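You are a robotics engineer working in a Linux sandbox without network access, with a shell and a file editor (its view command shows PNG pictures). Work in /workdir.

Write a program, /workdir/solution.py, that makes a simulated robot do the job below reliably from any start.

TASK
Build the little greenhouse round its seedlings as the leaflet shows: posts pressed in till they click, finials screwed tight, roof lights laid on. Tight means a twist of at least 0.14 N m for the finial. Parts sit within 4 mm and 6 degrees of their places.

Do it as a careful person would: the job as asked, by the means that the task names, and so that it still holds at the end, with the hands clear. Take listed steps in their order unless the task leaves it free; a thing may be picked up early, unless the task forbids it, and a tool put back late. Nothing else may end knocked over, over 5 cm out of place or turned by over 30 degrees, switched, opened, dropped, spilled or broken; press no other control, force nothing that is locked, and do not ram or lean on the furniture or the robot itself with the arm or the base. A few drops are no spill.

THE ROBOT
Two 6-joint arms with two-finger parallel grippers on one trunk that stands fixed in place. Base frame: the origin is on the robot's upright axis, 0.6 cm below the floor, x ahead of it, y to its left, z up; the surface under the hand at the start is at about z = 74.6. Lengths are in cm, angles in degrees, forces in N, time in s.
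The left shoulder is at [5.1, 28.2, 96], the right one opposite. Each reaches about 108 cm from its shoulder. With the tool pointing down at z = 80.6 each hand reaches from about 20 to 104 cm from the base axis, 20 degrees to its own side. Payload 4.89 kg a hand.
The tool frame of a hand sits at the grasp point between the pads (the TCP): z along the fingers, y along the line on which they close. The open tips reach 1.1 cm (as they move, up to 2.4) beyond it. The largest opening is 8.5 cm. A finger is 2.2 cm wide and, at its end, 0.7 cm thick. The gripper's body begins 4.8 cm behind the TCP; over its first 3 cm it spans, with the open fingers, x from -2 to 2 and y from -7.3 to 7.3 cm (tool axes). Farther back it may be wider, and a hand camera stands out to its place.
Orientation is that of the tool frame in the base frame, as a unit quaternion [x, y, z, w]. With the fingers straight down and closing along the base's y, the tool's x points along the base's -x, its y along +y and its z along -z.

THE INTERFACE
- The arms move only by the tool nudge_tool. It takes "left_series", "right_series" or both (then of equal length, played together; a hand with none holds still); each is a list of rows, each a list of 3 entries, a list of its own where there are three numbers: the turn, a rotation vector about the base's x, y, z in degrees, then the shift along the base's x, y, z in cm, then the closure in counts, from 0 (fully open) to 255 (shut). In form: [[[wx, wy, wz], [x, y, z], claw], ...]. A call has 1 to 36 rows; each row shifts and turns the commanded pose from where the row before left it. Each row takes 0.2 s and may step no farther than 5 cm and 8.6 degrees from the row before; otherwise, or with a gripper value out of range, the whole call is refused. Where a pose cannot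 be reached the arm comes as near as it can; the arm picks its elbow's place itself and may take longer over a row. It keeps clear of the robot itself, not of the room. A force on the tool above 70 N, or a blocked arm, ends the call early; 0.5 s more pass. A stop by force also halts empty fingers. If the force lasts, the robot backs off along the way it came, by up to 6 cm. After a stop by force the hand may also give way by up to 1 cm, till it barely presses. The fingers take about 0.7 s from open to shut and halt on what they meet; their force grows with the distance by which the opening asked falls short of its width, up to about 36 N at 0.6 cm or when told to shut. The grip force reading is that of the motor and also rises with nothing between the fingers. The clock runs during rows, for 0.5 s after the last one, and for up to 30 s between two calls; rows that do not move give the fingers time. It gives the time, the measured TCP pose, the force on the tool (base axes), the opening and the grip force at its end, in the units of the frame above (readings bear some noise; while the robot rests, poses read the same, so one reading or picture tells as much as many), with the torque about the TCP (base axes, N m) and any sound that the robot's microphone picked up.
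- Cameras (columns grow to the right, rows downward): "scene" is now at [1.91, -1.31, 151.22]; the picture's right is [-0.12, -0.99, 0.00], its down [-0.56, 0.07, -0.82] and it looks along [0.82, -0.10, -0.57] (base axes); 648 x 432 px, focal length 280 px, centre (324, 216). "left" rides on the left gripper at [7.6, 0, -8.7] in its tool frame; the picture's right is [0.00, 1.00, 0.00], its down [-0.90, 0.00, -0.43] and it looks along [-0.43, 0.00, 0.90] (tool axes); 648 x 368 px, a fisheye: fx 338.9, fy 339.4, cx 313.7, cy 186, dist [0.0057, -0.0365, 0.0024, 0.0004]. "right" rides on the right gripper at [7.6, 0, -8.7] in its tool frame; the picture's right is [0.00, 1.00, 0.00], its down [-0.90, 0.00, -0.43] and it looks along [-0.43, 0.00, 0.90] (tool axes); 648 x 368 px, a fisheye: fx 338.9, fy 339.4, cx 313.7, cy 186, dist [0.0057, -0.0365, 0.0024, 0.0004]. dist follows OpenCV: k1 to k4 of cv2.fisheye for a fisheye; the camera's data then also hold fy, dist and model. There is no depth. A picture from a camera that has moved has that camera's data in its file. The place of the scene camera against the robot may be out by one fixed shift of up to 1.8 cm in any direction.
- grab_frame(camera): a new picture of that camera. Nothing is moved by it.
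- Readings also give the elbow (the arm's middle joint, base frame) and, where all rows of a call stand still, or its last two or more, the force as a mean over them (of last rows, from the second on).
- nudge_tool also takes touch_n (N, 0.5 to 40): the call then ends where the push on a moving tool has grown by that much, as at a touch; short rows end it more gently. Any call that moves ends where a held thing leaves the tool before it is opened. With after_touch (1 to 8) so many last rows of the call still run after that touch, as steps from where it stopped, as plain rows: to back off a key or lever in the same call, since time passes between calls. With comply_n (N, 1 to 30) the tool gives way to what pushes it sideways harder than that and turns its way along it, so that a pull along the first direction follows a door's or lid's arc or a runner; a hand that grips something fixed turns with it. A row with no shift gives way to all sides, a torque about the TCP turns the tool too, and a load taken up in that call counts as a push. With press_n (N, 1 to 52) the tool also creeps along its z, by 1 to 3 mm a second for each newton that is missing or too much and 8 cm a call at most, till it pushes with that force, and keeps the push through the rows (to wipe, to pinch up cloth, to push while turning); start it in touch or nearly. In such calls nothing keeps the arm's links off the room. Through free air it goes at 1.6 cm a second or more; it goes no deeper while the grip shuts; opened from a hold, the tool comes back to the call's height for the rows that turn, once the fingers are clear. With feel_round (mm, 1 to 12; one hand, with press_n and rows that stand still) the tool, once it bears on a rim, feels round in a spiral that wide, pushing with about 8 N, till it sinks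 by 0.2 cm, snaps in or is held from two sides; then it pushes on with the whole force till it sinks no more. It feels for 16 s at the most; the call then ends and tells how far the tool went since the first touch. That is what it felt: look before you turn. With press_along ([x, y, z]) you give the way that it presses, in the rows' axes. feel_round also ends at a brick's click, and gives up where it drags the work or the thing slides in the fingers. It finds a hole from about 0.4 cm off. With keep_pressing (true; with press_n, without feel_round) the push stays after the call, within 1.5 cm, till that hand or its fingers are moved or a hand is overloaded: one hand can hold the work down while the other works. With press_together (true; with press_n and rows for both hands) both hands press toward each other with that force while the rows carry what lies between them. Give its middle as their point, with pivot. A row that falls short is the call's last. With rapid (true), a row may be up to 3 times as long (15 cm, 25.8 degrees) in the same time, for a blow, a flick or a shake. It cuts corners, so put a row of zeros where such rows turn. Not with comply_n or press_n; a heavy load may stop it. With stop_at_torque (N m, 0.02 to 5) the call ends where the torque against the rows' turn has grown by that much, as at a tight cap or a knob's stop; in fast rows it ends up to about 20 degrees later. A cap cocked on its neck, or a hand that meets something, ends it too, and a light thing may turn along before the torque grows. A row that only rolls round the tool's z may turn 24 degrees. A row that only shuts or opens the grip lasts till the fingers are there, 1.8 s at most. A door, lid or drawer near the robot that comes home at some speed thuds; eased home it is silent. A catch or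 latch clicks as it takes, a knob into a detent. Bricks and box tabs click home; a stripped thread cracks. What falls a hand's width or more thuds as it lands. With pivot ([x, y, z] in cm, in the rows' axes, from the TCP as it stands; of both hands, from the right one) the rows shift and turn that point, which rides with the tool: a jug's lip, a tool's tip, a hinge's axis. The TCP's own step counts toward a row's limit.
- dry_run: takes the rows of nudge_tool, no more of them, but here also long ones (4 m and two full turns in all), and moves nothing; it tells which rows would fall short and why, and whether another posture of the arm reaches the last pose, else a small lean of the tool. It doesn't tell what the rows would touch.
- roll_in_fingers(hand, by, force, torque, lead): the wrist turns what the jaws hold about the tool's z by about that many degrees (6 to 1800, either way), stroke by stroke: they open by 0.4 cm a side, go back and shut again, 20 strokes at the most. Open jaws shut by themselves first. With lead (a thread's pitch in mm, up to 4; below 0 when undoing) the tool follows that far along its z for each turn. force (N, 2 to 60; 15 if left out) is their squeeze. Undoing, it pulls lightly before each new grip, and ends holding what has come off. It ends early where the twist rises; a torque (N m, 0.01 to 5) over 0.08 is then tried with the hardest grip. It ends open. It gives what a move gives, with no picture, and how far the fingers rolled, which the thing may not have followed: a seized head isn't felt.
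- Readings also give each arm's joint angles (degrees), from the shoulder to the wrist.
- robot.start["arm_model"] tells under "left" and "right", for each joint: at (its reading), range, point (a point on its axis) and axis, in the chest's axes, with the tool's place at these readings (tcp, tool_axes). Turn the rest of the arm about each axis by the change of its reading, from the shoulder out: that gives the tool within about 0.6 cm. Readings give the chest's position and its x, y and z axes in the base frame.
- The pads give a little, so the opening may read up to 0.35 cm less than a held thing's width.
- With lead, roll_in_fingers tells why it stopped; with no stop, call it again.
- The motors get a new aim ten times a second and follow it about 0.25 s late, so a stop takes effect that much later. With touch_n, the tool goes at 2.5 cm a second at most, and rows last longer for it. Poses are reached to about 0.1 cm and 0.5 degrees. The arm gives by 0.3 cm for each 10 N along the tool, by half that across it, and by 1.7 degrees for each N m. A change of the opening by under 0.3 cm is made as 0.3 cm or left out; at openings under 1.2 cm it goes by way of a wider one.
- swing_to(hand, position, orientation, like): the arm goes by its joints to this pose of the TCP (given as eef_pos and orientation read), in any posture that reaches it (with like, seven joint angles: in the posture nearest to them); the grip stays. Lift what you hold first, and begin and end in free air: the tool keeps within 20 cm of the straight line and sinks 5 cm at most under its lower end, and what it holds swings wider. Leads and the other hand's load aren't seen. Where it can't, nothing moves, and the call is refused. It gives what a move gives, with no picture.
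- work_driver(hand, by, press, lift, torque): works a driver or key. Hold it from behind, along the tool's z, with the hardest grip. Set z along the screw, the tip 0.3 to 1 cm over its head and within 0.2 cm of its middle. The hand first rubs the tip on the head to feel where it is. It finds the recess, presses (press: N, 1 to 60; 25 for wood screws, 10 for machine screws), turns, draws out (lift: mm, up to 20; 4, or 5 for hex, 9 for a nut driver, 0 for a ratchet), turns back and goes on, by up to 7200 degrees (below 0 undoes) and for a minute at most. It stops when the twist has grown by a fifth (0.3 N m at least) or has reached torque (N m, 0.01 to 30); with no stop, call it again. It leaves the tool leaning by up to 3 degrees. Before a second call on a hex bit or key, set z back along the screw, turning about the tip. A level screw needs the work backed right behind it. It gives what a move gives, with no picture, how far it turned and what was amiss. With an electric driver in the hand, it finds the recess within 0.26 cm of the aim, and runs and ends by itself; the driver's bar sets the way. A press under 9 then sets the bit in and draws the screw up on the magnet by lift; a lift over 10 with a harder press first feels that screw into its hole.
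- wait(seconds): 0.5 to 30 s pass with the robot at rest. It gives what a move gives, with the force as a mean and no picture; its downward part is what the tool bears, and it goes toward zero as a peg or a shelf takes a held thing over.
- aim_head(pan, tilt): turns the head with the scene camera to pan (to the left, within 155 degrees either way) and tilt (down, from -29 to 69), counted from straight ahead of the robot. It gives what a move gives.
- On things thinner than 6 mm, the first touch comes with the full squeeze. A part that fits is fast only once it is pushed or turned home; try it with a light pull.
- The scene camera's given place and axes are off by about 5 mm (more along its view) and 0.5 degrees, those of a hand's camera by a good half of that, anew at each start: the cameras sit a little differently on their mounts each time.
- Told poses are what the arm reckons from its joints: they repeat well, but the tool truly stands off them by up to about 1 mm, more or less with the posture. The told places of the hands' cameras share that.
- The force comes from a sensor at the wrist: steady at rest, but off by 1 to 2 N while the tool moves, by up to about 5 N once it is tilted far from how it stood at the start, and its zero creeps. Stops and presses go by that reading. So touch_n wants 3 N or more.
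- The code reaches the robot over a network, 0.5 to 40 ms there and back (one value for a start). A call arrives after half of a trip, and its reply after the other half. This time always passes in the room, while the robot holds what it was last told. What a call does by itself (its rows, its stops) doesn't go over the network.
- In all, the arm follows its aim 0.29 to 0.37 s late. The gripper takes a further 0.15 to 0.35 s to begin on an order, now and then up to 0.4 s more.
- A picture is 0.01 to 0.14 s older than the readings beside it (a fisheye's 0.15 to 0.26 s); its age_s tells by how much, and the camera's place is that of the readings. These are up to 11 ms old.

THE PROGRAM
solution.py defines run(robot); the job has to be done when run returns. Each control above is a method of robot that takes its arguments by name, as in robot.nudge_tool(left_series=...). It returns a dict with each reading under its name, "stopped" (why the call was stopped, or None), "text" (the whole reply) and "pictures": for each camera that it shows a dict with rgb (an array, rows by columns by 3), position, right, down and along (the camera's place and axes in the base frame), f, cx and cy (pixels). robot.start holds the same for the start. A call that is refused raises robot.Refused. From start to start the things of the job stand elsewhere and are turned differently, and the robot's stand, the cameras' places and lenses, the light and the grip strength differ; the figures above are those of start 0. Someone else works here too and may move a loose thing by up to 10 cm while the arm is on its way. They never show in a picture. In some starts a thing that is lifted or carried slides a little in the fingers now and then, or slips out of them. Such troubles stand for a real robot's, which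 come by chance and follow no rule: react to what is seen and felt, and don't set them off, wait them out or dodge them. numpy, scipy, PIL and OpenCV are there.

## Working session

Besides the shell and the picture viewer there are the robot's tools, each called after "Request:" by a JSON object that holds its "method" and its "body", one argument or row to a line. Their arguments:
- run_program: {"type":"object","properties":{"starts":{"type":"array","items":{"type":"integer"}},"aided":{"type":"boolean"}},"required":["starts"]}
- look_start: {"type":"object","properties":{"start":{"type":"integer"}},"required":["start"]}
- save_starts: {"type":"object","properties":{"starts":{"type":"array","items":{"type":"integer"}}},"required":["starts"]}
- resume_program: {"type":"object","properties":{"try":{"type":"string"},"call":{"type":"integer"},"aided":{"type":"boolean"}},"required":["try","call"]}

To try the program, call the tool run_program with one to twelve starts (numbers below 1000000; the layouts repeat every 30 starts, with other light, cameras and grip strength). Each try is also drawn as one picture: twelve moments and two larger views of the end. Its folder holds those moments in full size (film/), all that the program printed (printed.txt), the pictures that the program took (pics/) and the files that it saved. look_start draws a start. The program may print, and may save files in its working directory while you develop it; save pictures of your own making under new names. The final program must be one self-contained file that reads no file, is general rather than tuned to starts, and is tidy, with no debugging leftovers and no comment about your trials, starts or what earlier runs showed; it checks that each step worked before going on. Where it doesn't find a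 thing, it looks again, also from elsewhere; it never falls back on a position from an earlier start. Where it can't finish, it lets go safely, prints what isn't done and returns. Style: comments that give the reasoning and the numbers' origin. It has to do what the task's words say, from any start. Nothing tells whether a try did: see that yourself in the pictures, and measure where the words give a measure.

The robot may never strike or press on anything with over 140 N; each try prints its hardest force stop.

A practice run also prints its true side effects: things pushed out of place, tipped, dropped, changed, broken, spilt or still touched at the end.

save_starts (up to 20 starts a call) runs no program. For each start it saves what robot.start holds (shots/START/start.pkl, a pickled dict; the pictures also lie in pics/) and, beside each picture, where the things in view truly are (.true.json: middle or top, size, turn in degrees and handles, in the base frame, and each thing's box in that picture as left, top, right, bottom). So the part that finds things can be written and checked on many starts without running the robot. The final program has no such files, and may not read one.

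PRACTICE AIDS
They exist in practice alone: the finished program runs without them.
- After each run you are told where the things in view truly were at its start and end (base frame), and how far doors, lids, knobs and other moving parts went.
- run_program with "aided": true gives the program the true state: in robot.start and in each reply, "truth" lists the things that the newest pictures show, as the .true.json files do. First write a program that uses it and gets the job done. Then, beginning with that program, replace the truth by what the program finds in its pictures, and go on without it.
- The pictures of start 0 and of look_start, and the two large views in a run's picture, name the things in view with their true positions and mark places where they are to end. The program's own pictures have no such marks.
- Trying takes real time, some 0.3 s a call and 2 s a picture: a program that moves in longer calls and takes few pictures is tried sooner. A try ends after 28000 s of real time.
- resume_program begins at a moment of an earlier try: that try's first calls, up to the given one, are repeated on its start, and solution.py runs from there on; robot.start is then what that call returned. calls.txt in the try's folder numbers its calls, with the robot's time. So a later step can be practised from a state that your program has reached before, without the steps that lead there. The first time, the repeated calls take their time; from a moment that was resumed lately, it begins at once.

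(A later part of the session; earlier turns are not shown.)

View /workdir/view/m.png

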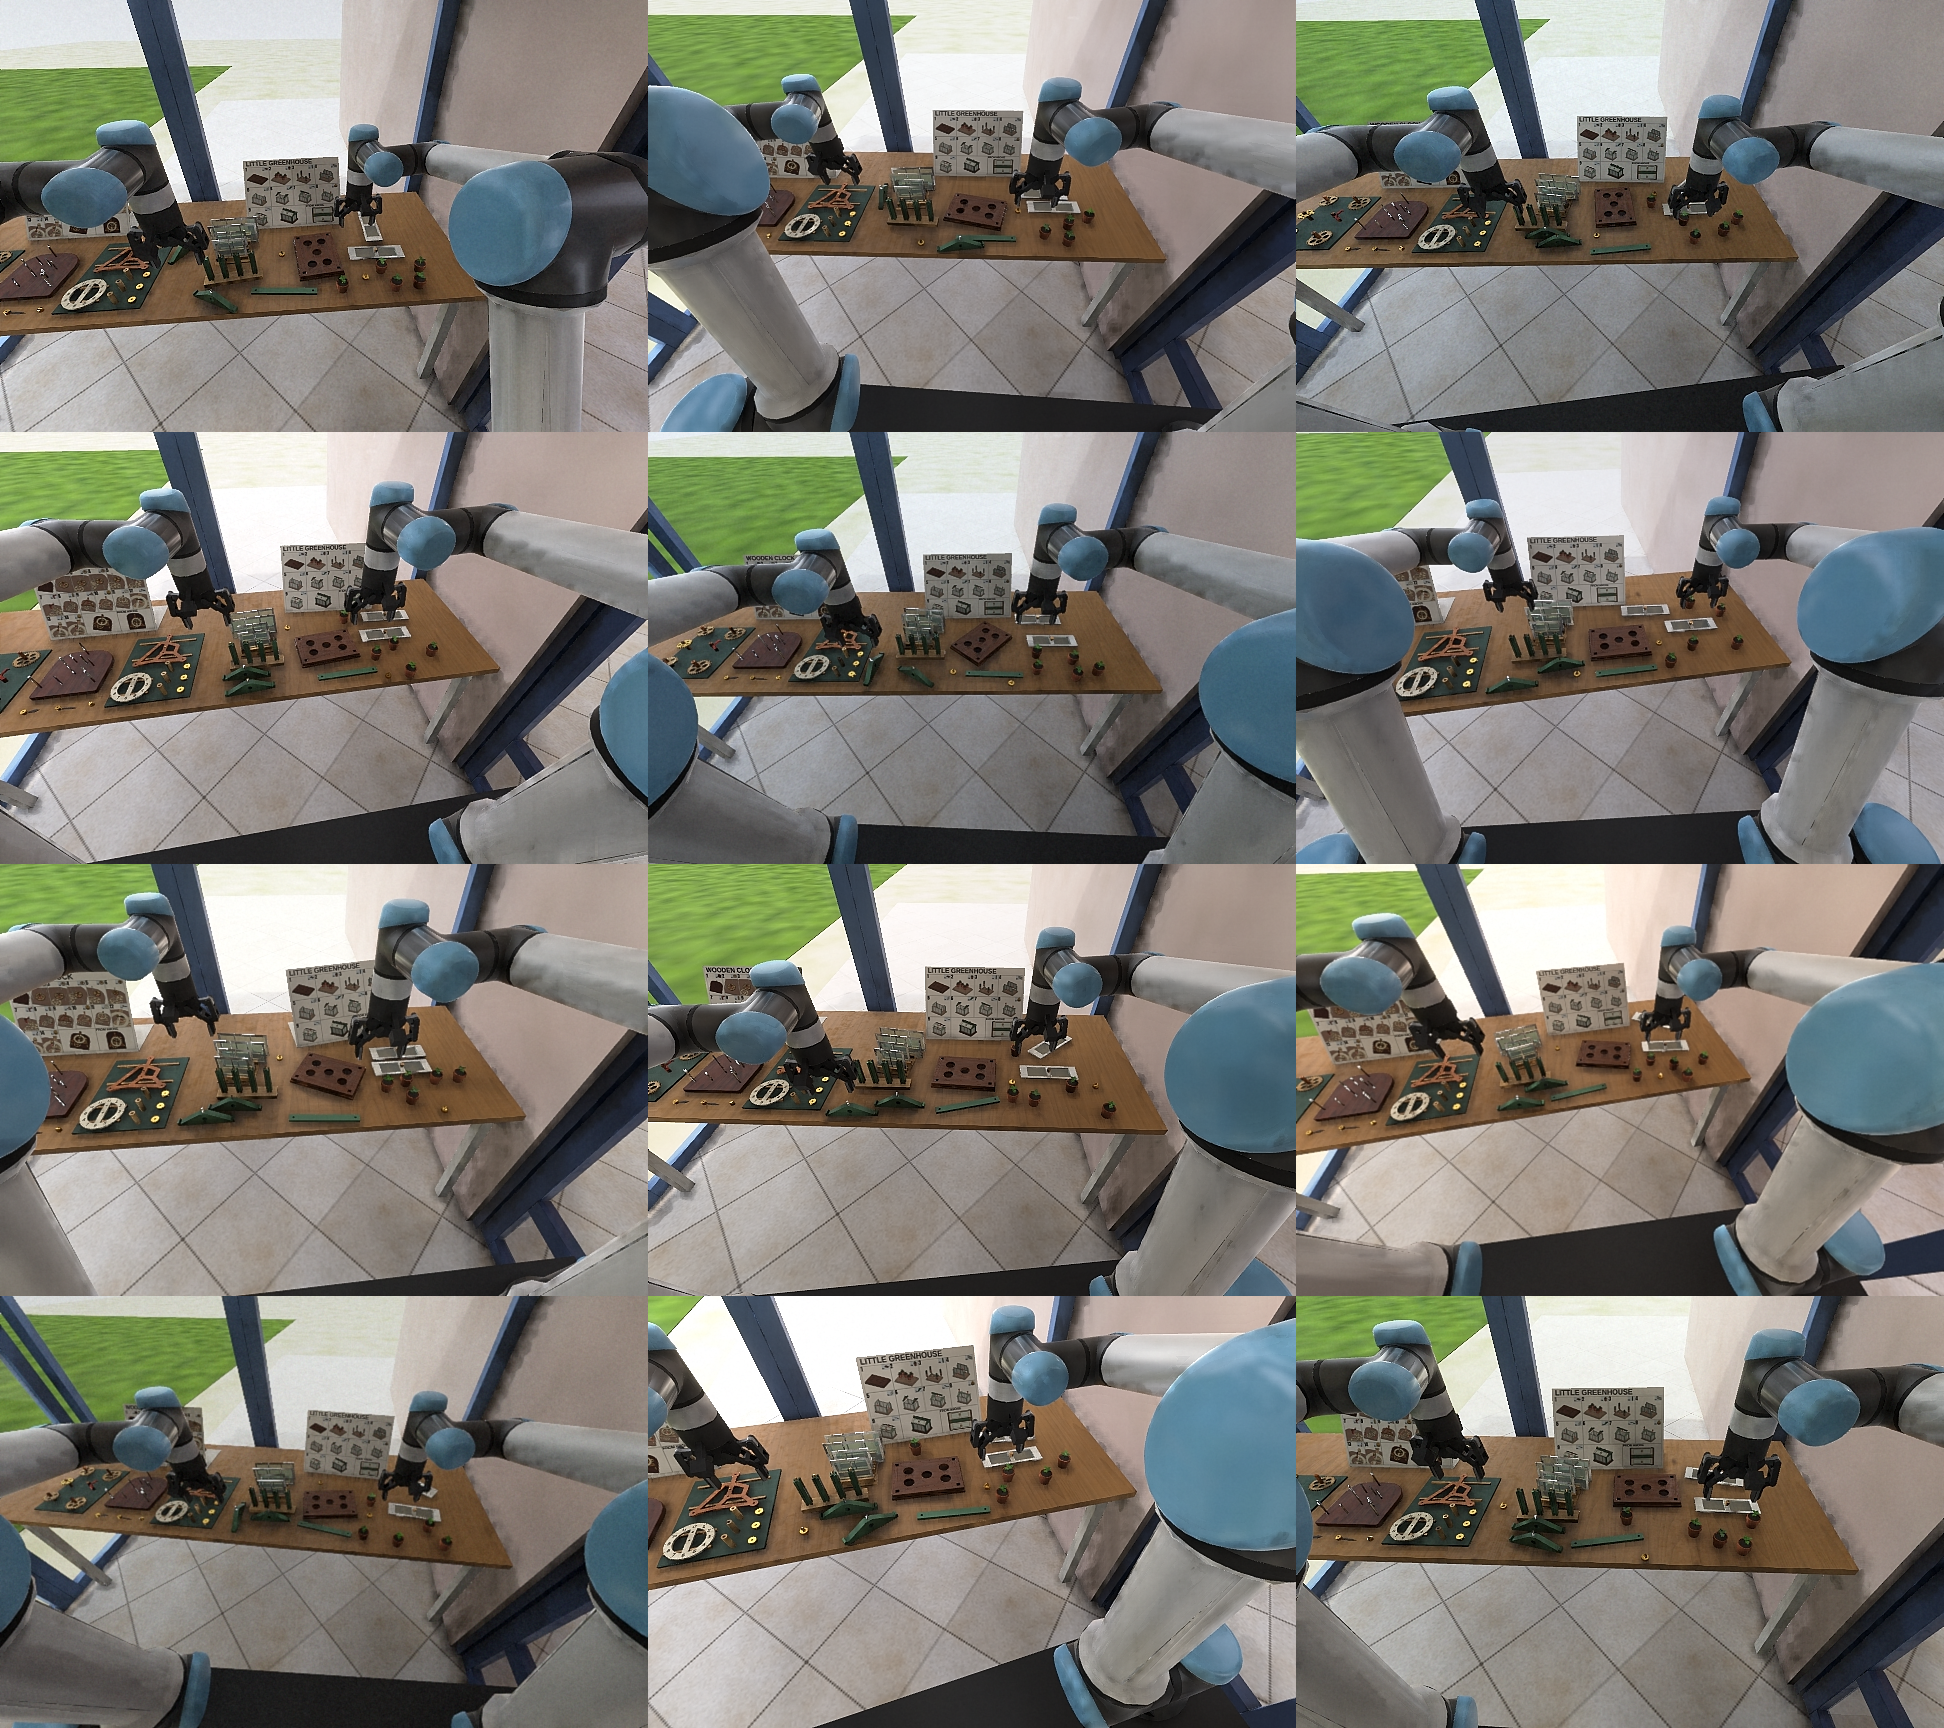

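```bash
cd /workdir; cat > dev/base0.py <<'E'
import numpy as np, cv2, pickle, time
from scipy.spatial.transform import Rotation as Rot
CAM_AT=np.array([7.6,0,-8.7])
def down(yaw=0,pitch=0):
    # pitch>0 leans the fingers forward
    return Rot.from_euler('z',yaw,degrees=True)*Rot.from_euler('y',-pitch,degrees=True)*Rot.from_quat([0,1,0,0])
class Bot:
    def __init__(s,robot):
        s.r=robot; s.last=robot.start; s.claw={'left':0,'right':0}; s.n=0
    def pose(s,h):
        return np.array(s.last[h+'_eef_pos']),Rot.from_quat(s.last[h+'_orientation'])
    def rows(s,h,rows,**k):
        for i in range(0,len(rows),36):
            s.last=s.r.nudge_tool(**{h+'_series':rows[i:i+36]},**k)
            if s.last['stopped']: print('STOP',s.last['stopped']); break
        return s.last
    def move(s,h,p,R=None,step=4,**k):
        p0,R0=s.pose(h)
        R=R0 if R is None else R
        w=(R*R0.inv()).as_rotvec(degrees=True); d=np.array(p)-p0
        n=int(max(1,np.ceil(np.linalg.norm(w)/8),np.ceil(np.linalg.norm(d)/step)))
        return s.rows(h,[[list(w/n),list(d/n),s.claw[h]]]*n,**k)
    def grip(s,h,c):
        s.claw[h]=int(c); return s.rows(h,[[[0,0,0],[0,0,0],int(c)]])
    def look(s,h,target,dist,yaw=0,elev=90,name=None):
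        R=down(yaw,90-elev-25.4)
        al=R.apply([-.429,0,.903])
        p=np.array(target)-al*dist-R.apply(CAM_AT)
        s.move(h,p,R)
        print(name,'want',p.round(1),'got',s.pose(h)[0],s.last[h+'_joint angles'],list(s.last['pictures']))
        return s.snap(h,name)
    def snap(s,h,name=None):
        r=s.r.grab_frame(camera=h)
        pic=r['pictures'][h]
        if name:
            pickle.dump(dict(pic=pic,truth=r.get('truth'),last={k:v for k,v in s.last.items() if k!='pictures'}),open(name+'.pkl','wb'))
        return pic
E
cat dev/base0.py > solution.py; cat >> solution.py <<'E'
def run(robot):
    b=Bot(robot)
    c=robot.start['pictures']['scene']
    def hit(u,v,z):
        d=np.array(c['along'])+np.array(c['right'])*(u-c['cx'])/c['f']+np.array(c['down'])*(v-c['cy'])/c['f']
        p=np.array(c['position']); return p+d*(z-p[2])/d[2]
    A=hit(247,227,74.6);B=hit(337,222,74.6)
    print(A,B)
    print(robot.start['truth'][:2])
    b.move('left',[55,40,110])
    print(b.last['text'])
    b.move('right',[70,-19,110])
    M=(A+B)/2
    b.look('right',M+[3,0,15],32,0,15,'leaf')
    print(b.r.grab_frame(camera='scene')['text'])
    for i,dz in enumerate((22,14,7)):
        for j,dy in enumerate((10,0,-10)):
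            b.look('right',M+[dz*.2,dy,dz],17,0,(15,20,35)[i],f'leaf{i}{j}')
    b.move('right',[85,-10,105],down())
    b.look('right',[82.2,-7.6,77],22,90,90,'plinth')
    b.look('right',[82.2,-7.6,77],22,0,65,'plinth2')
    b.look('right',[80.8,-30.9,75],20,0,90,'roof')
    b.look('right',[80.8,-30.9,75],20,0,55,'roof2')
    b.look('right',[64.5,-14.6,78],18,0,40,'pot')
    b.look('right',[66,5,75],18,0,80,'beam')
    b.move('right',[60,-30,105],down())
    b.look('left',[73,22,87],17,0,90,'posts')
    b.look('left',[73,22,83],22,0,45,'posts2')
    b.move('left',[70,25,105],down())
    b.look('left',[91,25,85],18,0,90,'panes')
    b.look('left',[91,25,82],24,0,55,'panes2')
    b.move('left',[60,25,105],down())
    b.look('left',[64.6,28,80],22,-30,90,'gable')
    b.move('left',[52,35,100],down())
    b.look('left',[64.6,28,78],19,-30,30,'gable2')
    b.move('left',[50,35,100],down())
E
```

```text
(no output)
```

Request:
{"method": "run_program", "body": {
  "starts": [0],
  "aided": true
}}

```text
start 0: the program ran to its end; ended at 51 s after 53 calls; force stops 0; side effects: none; picture: runs/003_start0/film.png
truly, at the start (base frame, cm): greenhouse plinth middle [82.2, -7.6, 75.8], turned -176.0 degrees; potted seedling middle [64.5, -14.6, 77.7], turned -169.0 degrees; potted seedling middle [71.3, -30.1, 77.7], turned 173.0 degrees; potted seedling middle [69.9, -44.1, 77.7], turned 88.0 degrees; potted seedling middle [62.9, -32.9, 77.7], turned -105.0 degrees; potted seedling middle [62.9, -41.1, 77.7], turned -147.0 degrees; long pane middle [97.9, 24.9, 80.2], turned -90.0 degrees; short pane middle [88.9, 25.0, 80.2], turned -90.0 degrees; long pane middle [93.4, 24.9, 80.2], turned -90.0 degrees; short pane middle [84.4, 25.0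, 80.2], turned -90.0 degrees; gable middle [92.0, 44.0, 77.9], turned -122.0 degrees; roof light middle [80.8, -30.9, 76.0], turned 86.0 degrees; gable middle [64.6, 28.0, 77.9], turned 150.0 degrees; roof light middle [98.3, -32.9, 76.0], turned 177.0 degrees; ridge beam middle [66.1, 5.2, 75.1], turned -97.0 degrees; corner post middle [73.7, 30.5, 81.2], turned -85.0 degrees
truly, at the end (base frame, cm): greenhouse plinth middle [82.2, -7.6, 75.8], turned -176.0 degrees; potted seedling middle [64.5, -14.6, 77.7], turned -169.0 degrees; potted seedling middle [71.3, -30.1, 77.7], turned 173.0 degrees; potted seedling middle [69.9, -44.1, 77.7], turned 88.0 degrees; potted seedling middle [62.9, -32.9, 77.7], turned -105.0 degrees; potted seedling middle [62.9, -41.1, 77.7], turned -147.0 degrees; long pane middle [97.9, 24.9, 80.2], turned -90.0 degrees; short pane middle [88.9, 25.0, 80.2], turned -90.0 degrees; long pane middle [93.4, 24.9, 80.2], turned -90.0 degrees; short pane middle [84.4, 25.0, 80.2], turned -90.0 degrees; gable middle [92.0, 44.0, 77.9], turned -122.0 degrees; roof light middle [80.8, -30.9, 76.0], turned 86.0 degrees; gable middle [64.6, 28.0, 77.9], turned 150.0 degrees; roof light middle [98.3, -32.9, 76.0], turned 177.0 degrees; ridge beam middle [66.1, 5.2, 75.1], turned -97.0 degrees; corner post middle [73.7, 30.5, 81.2], turned -85.0 degrees
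 angles: [8.1, 26.4, 0.0, 79.4, 105.8, 90.0, 8.1]
right_elbow: [24.59, -38.59, 134.11]
left joints allow a turn about the tool's z of: [160.0, -180.0]
chest position: [-0.02, 0.01, 96.0]
chest axes: [[1.0, 0.0, 0.0], [0.0, 1.0, 0.0], [0.0, 0.0, 1.0]]
head pan, tilt: [-7.1, 34.6]
leaf want [90.6  0.3 98. ] got [90.49  0.3  97.95] [22.8, 53.7, 0.0, 58.5, 159.3, 107.4, 15.4] []
taken
leaf00 want [106.4  10.3 101.1] got [99.16  5.68 99.71] [23.8, 79.7, 0.0, 3.6, 130.5, 107.7, 16.0] []
leaf01 want [106.4   0.3 101.1] got [99.35  5.41 99.7 ] [23.6, 80.6, 0.0, 1.9, 129.7, 107.5, 15.9] []
leaf02 want [106.4  -9.7 101.1] got [106.43  -9.77 101.21] [12.6, 77.7, 0.0, 5.9, 132.6, 99.4, 8.4] []
leaf10 want [105.3  10.3  93.6] got [106.18  -8.75 100.71] [13.4, 78.8, 0.0, 4.5, 132.2, 99.9, 8.9] []
leaf11 want [105.3   0.3  93.6] got [105.98  -8.05 100.13] [13.8, 78.9, 0.0, 5.2, 132.9, 100.3, 9.2] []
leaf12 want [105.3  -9.7  93.6] got [105.25  -9.68  93.59] [12.7, 75.1, 0.0, 19.4, 138.5, 99.0, 9.0] []
leaf20 want [105.3  10.3  87.5] got [105.14  -7.23  92.75] [14.2, 82.6, 0.0, 3.9, 128.3, 99.5, 10.5] []
leaf21 want [105.3   0.3  87.5] got [105.06  -7.12  92.66] [14.3, 81.8, 0.0, 5.6, 129.2, 99.5, 10.6] []
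leaf22 want [105.3  -9.7  87.5] got [104.91  -7.64  91.69] [13.8, 83.9, 0.0, 1.2, 124.6, 98.8, 10.6] []
plinth want [82.2 -4.5 87.9] got [ 84.26  -8.94 101.36] [15.0, 66.7, 0.0, 3.3, 66.0, 94.0, -3.1] []
plinth2 want [80.4 -7.6 88.2] got [80.38 -7.59 88.27] [15.3, 51.1, 0.0, 54.0, 104.8, 89.5, 14.9] []
roof want [ 83.9 -30.9  83.9] got [ 83.91 -30.85  83.82] [-1.5, 68.9, 0.0, 23.0, 66.7, 90.6, -1.4] []
roof2 want [ 78.3 -30.9  84.1] got [ 78.29 -30.95  84.07] [-1.9, 38.3, 0.0, 87.7, 135.5, 89.7, -1.9] []
pot want [ 61.2 -14.6  84.8] got [ 61.21 -14.61  84.81] [16.6, 25.9, 0.0, 117.5, 167.0, 97.0, 15.3] []
beam want [67.9  5.  82.3] got [67.89  5.05 82.27] [25.3, 55.3, 0.0, 52.7, 93.8, 83.6, 24.4] []
posts want [76.1 22.  92.9] got [76.18 21.99 92.92] [4.7, 52.4, 0.0, 41.7, 69.0, 88.2, 4.2] []
posts2 want [67.5 22.  92.9] got [67.5 22.  92.9] [6.8, 20.1, 0.0, 106.8, 146.2, 91.8, 6.3] []
panes want [94.1 25.  91.9] got [85.45 25.05 96.5 ] [2.3, 70.3, 0.0, 1.6, 55.6, 89.3, 2.2] []
panes2 want [86.2 25.  94.3] got [86.16 25.04 94.36] [2.7, 43.4, 0.0, 61.8, 114.6, 90.5, 2.7] []
gable want [67.3 26.4 90.9] got [67.29 26.39 90.92] [6.0, 37.8, 0.0, 71.2, 85.1, 100.2, -21.7] []
gable2 want [60.  30.6 84.6] got [60.07 30.6  84.71] [-12.2, 20.7, 0.0, 134.7, 182.5, 67.7, -36.4] []
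```

```bash
cd /workdir; ls runs/003_start0 runs/003_start0/*/ | head -120; head -40 runs/003_start0/printed.txt; head -20 runs/003_start0/calls.txt | cut -c1-250
cat > dev/mont.py <<'E'
import sys,pickle,numpy as np,cv2
from PIL import Image
# mont.py out cols scale files...
out,cols,sc=sys.argv[1],int(sys.argv[2]),float(sys.argv[3])
ims=[]
for f in sys.argv[4:]:
    im=pickle.load(open(f,'rb'))['pic']['rgb'] if f.endswith('pkl') else np.array(Image.open(f).convert('RGB'))
    im=cv2.resize(np.ascontiguousarray(im),None,fx=sc,fy=sc,interpolation=cv2.INTER_CUBIC if sc>1 else cv2.INTER_AREA)
    cv2.putText(im,f.split('/')[-1][:-4],(3,14),0,.5,(255,255,0),1)
    ims.append(im)
H=max(i.shape[0] for i in ims);W=max(i.shape[1] for i in ims)
ims=[np.pad(i,((0,H-i.shape[0]),(0,W-i.shape[1]),(0,0))) for i in ims]
while len(ims)%cols: ims.append(ims[0]*0)
Image.fromarray(np.vstack([np.hstack(ims[i:i+cols]) for i in range(0,len(ims),cols)])).save(out)
E
R=runs/003_start0; python3 dev/mont.py view/m.png 1 2.5 $R/leaf.pkl;  python3 dev/mont.py view/m2.png 2 1.5 $R/leaf00.pkl $R/leaf02.pkl $R/leaf12.pkl $R/leaf22.pkl
```

```text
runs/003_start0:
beam.pkl
calls.txt
film
film.png
gable.pkl
gable2.pkl
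leaf.pkl
leaf00.pkl
leaf01.pkl
leaf02.pkl
leaf10.pkl
leaf11.pkl
leaf12.pkl
leaf20.pkl
leaf21.pkl
leaf22.pkl
panes.pkl
panes2.pkl
pics
plinth.pkl
plinth2.pkl
posts.pkl
posts2.pkl
pot.pkl
printed.txt
roof.pkl
roof2.pkl
solution.py

runs/003_start0/film/:
00_0s.png
01_5s.png
02_5s.png
03_11s.png
04_16s.png
05_21s.png
06_26s.png
07_34s.png
08_39s.png
09_45s.png
10_51s.png
11_51s.png

runs/003_start0/pics/:
000_left.json
000_left.png
000_right.json
000_right.png
000_scene.json
000_scene.png
005_right.json
005_right.png
006_scene.json
006_scene.png
008_right.json
008_right.png
010_right.json
010_right.png
012_right.json
012_right.png
015_right.json
015_right.png
017_right.json
017_right.png
019_right.json
019_right.png
021_right.json
021_right.png
023_right.json
023_right.png
026_right.json
026_right.png
029_right.json
029_right.png
032_right.json
032_right.png
034_right.json
034_right.png
036_right.json
036_right.png
039_right.json
039_right.png
041_right.json
041_right.png
045_left.json
045_left.png
047_left.json
047_left.png
051_left.json
051_left.png
053_left.json
053_left.png
057_left.json
057_left.png
060_left.json
060_left.png
[107.51589458  20.92537043  74.6       ] [106.30329222 -20.37916699  74.6       ]
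[{'name': 'greenhouse plinth', 'centre': [82.2, -7.6, 75.8], 'size': [23.6, 16.6, 2.4], 'yaw': -176.0, 'tilt': 0, 'foot_top_z': [74.6, 77.0]}, {'name': 'potted seedling', 'centre': [64.5, -14.6, 77.7], 'size': [4.3, 4.3, 6.2], 'yaw': -169.0, 'tilt': 0, 'foot_top_z': [74.6, 80.8]}]
time: 1.5
left_eef_pos: [54.97, 40.05, 109.98]
left_orientation: [0.0, 1.0, -0.002, 0.0]
left_force: [-0.5, -0.1, -0.4]
left_wrist_torque: [0.04, -0.1, 0.0]
left_width: 8.51
left_gripper_force: 0.0
left_joint angles: [-13.6, -2.4, 0.0, 98.7, 96.1, 89.8, -13.6]
left_elbow: [4.4, 40.89, 138.5]
right_eef_pos: [70.06, -19.32, 99.22]
right_orientation: [0.0, 1.0, 0.0, 0.0]
right_force: [0.0, 0.0, 0.0]
right_wrist_torque: [0.0, 0.0, 0.0]
right_width: 8.51
right_gripper_force: 0.1
right_joint angles: [8.1, 26.4, 0.0, 79.4, 105.8, 90.0, 8.1]
right_elbow: [24.59, -38.59, 134.11]
left joints allow a turn about the tool's z of: [160.0, -180.0]
chest position: [-0.02, 0.01, 96.0]
chest axes: [[1.0, 0.0, 0.0], [0.0, 1.0, 0.0], [0.0, 0.0, 1.0]]
head pan, tilt: [-7.1, 34.6]
leaf want [90.6  0.3 98. ] got [90.49  0.3  97.95] [22.8, 53.7, 0.0, 58.5, 159.3, 107.4, 15.4] []
taken
leaf00 want [106.4  10.3 101.1] got [99.16  5.68 99.71] [23.8, 79.7, 0.0, 3.6, 130.5, 107.7, 16.0] []
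leaf01 want [106.4   0.3 101.1] got [99.35  5.41 99.7 ] [23.6, 80.6, 0.0, 1.9, 129.7, 107.5, 15.9] []
leaf02 want [106.4  -9.7 101.1] got [106.43  -9.77 101.21] [12.6, 77.7, 0.0, 5.9, 132.6, 99.4, 8.4] []
leaf10 want [105.3  10.3  93.6] got [106.18  -8.75 100.71] [13.4, 78.8, 0.0, 4.5, 132.2, 99.9, 8.9] []
leaf11 want [105.3   0.3  93.6] got [105.98  -8.05 100.13] [13.8, 78.9, 0.0, 5.2, 132.9, 100.3, 9.2] []
leaf12 want [105.3  -9.7  93.6] got [105.25  -9.68  93.59] [12.7, 75.1, 0.0, 19.4, 138.5, 99.0, 9.0] []
leaf20 want [105.3  10.3  87.5] got [105.14  -7.23  92.75] [14.2, 82.6, 0.0, 3.9, 128.3, 99.5, 10.5] []
leaf21 want [105.3   0.3  87.5] got [105.06  -7.12  92.66] [14.3, 81.8, 0.0, 5.6, 129.2, 99.5, 10.6] []
leaf22 want [105.3  -9.7  87.5] got [104.91  -7.64  91.69] [13.8, 83.9, 0.0, 1.2, 124.6, 98.8, 10.6] []
plinth want [82.2 -4.5 87.9] got [ 84.26  -8.94 101.36] [15.0, 66.7, 0.0, 3.3, 66.0, 94.0, -3.1] []
plinth2 want [80.4 -7.6 88.2] got [80.38 -7.59 88.27] [15.3, 51.1, 0.0, 54.0, 104.8, 89.5, 14.9] []
roof want [ 83.9 -30.9  83.9] got [ 83.91 -30.85  83.82] [-1.5, 68.9, 0.0, 23.0, 66.7, 90.6, -1.4] []
roof2 want [ 78.3 -30.9  84.1] got [ 78.29 -30.95  84.07] [-1.9, 38.3, 0.0, 87.7, 135.5, 89.7, -1.9] []
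pot want [ 61.2 -14.6  84.8] got [ 61.21 -14.61  84.81] [16.6, 25.9, 0.0, 117.5, 167.0, 97.0, 15.3] []
beam want [67.9  5.  82.3] got [67.89  5.05 82.27] [25.3, 55.3, 0.0, 52.7, 93.8, 83.6, 24.4] []
1 1.5 s nudge_tool
2 2.8 s nudge_tool
3 5.3 s nudge_tool
4 5.3 s grab_frame
5 5.3 s grab_frame
6 6.8 s nudge_tool
7 6.8 s grab_frame
8 7.7 s nudge_tool
9 7.8 s grab_frame
10 9.8 s nudge_tool
11 9.8 s grab_frame
12 10.8 s nudge_tool
13 10.8 s grab_frame
14 11.7 s nudge_tool
15 11.7 s grab_frame
16 12.8 s nudge_tool
17 12.8 s grab_frame
18 13.9 s nudge_tool
19 13.9 s grab_frame
20 14.8 s nudge_tool
```

View /workdir/view/m.png

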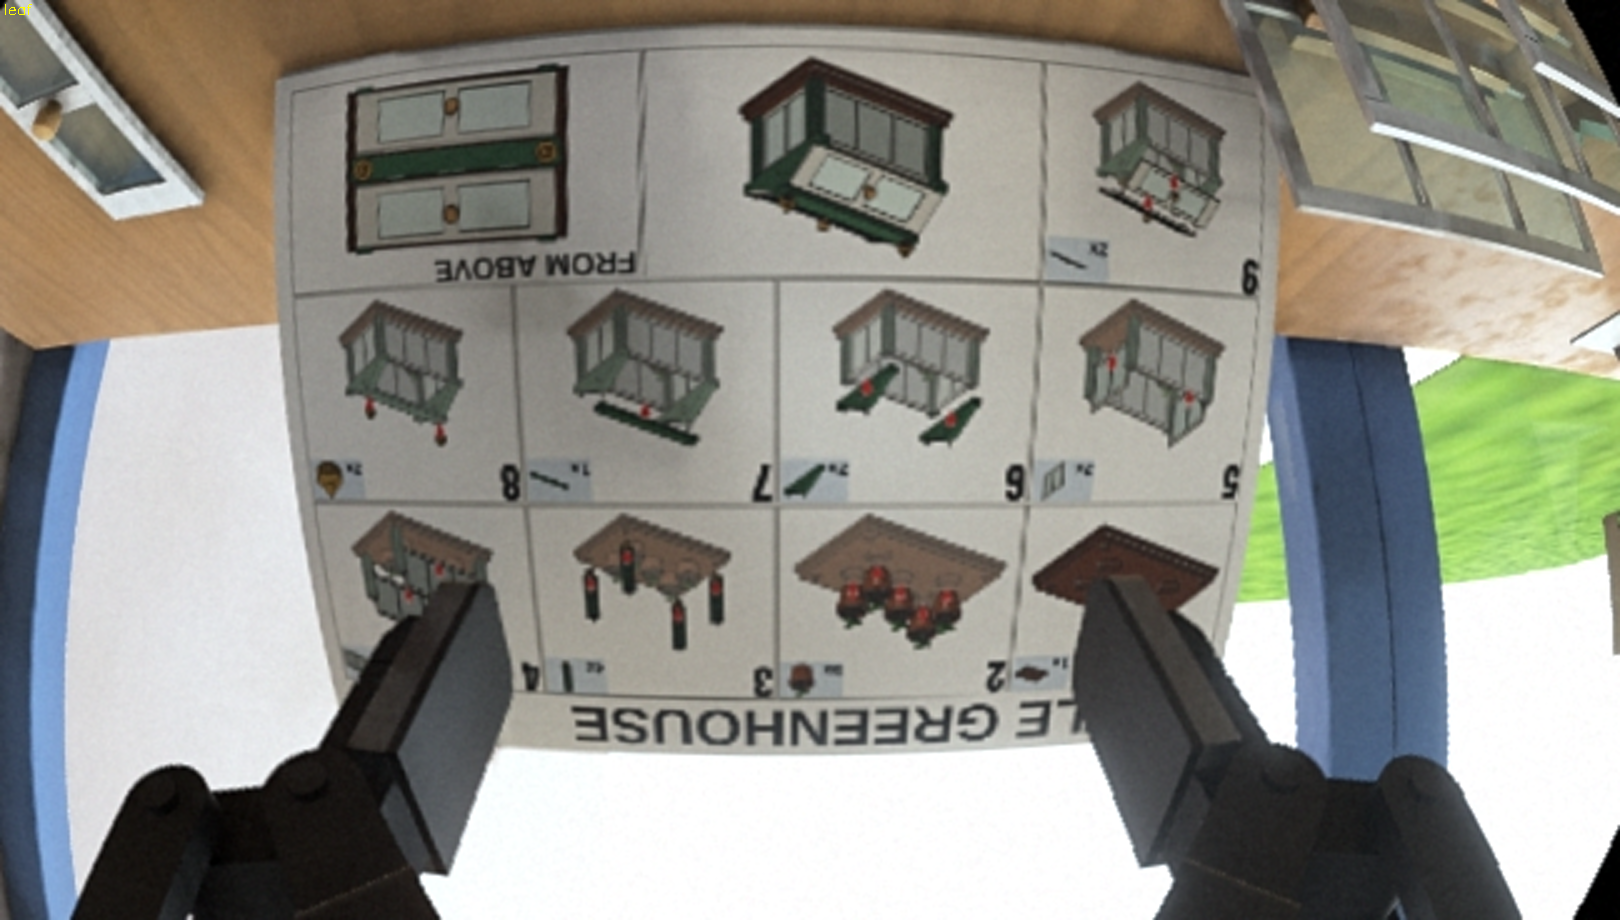

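View /workdir/view/m2.png

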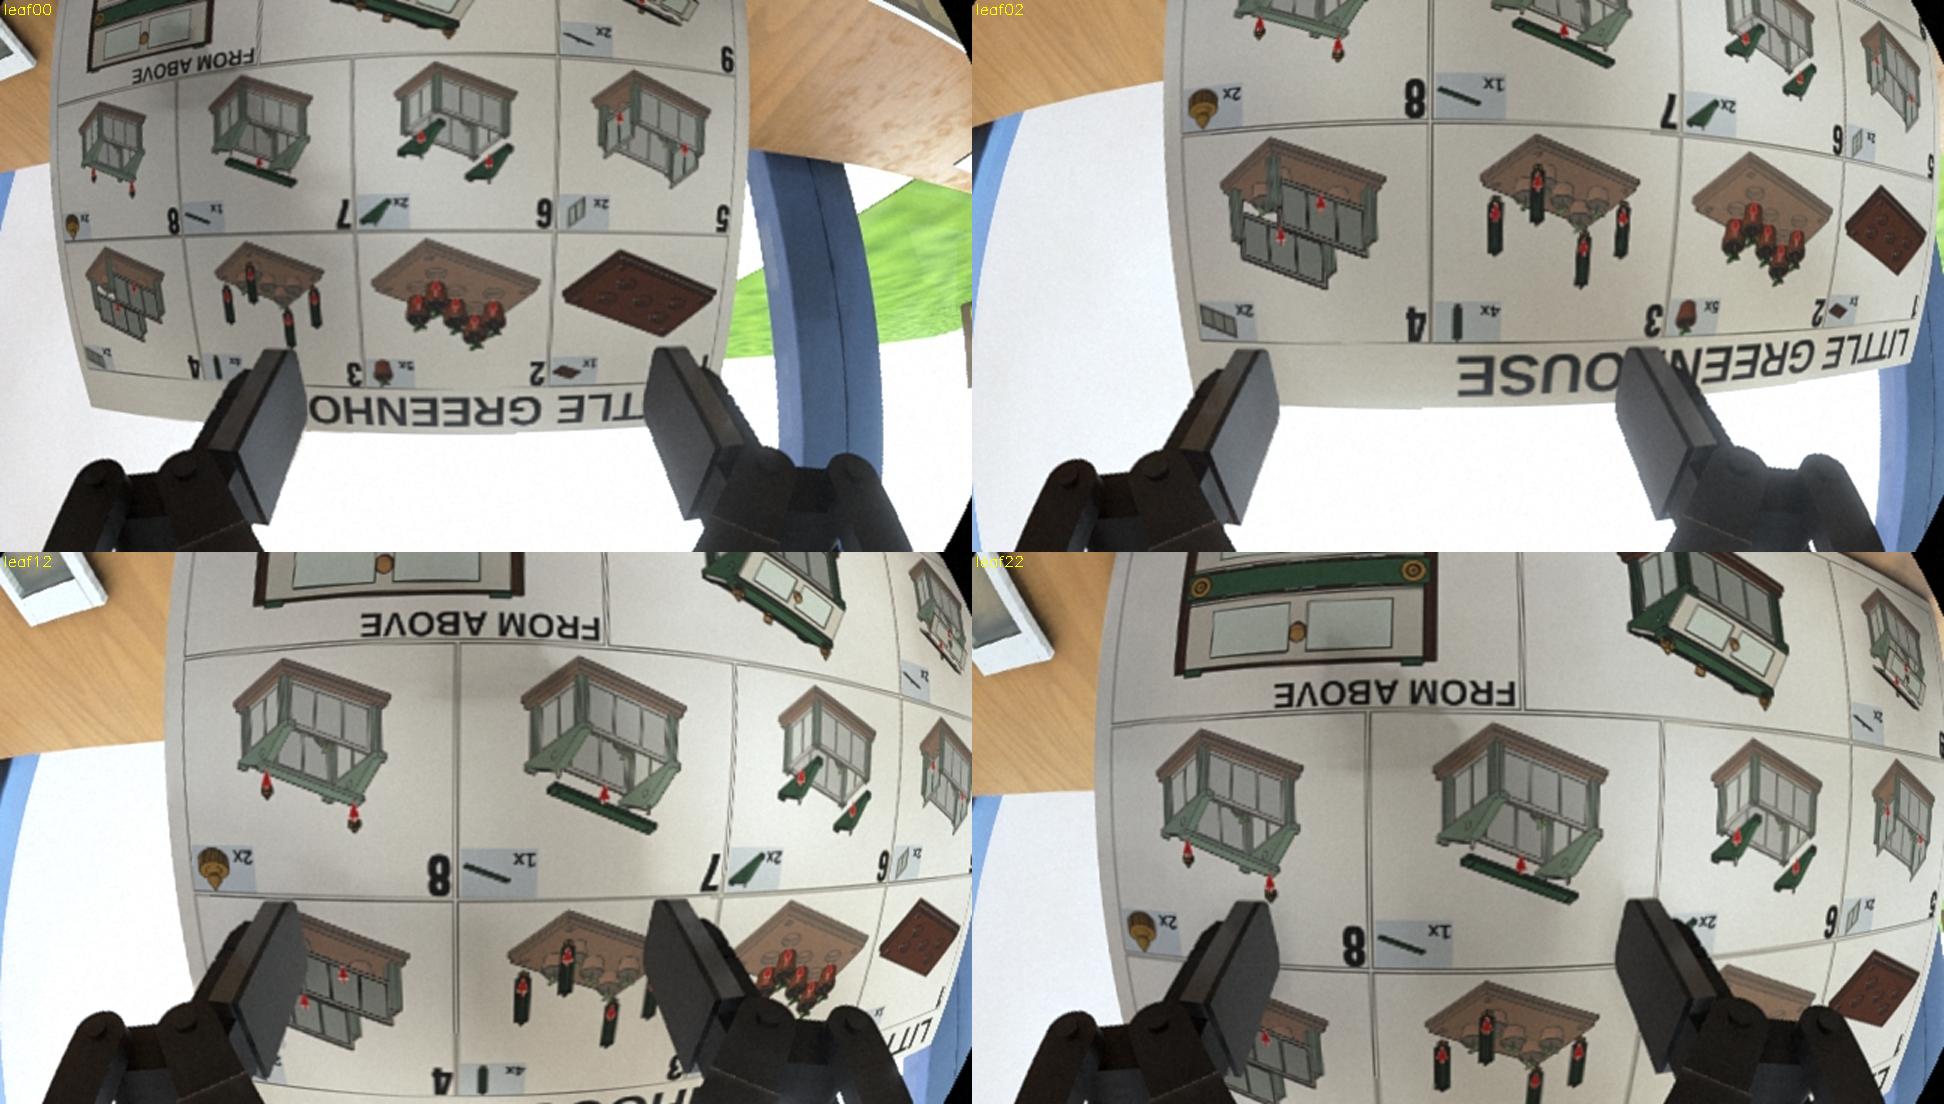

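```bash
cd /workdir; R=runs/003_start0; python3 dev/mont.py view/m.png 2 1.5 $R/plinth2.pkl $R/roof.pkl $R/roof2.pkl $R/pot.pkl $R/beam.pkl $R/gable.pkl;  python3 dev/mont.py view/m2.png 2 1.5 $R/posts.pkl $R/posts2.pkl $R/panes.pkl $R/panes2.pkl $R/gable2.pkl $R/film/11_51s.png
```

```text
(no output)
```

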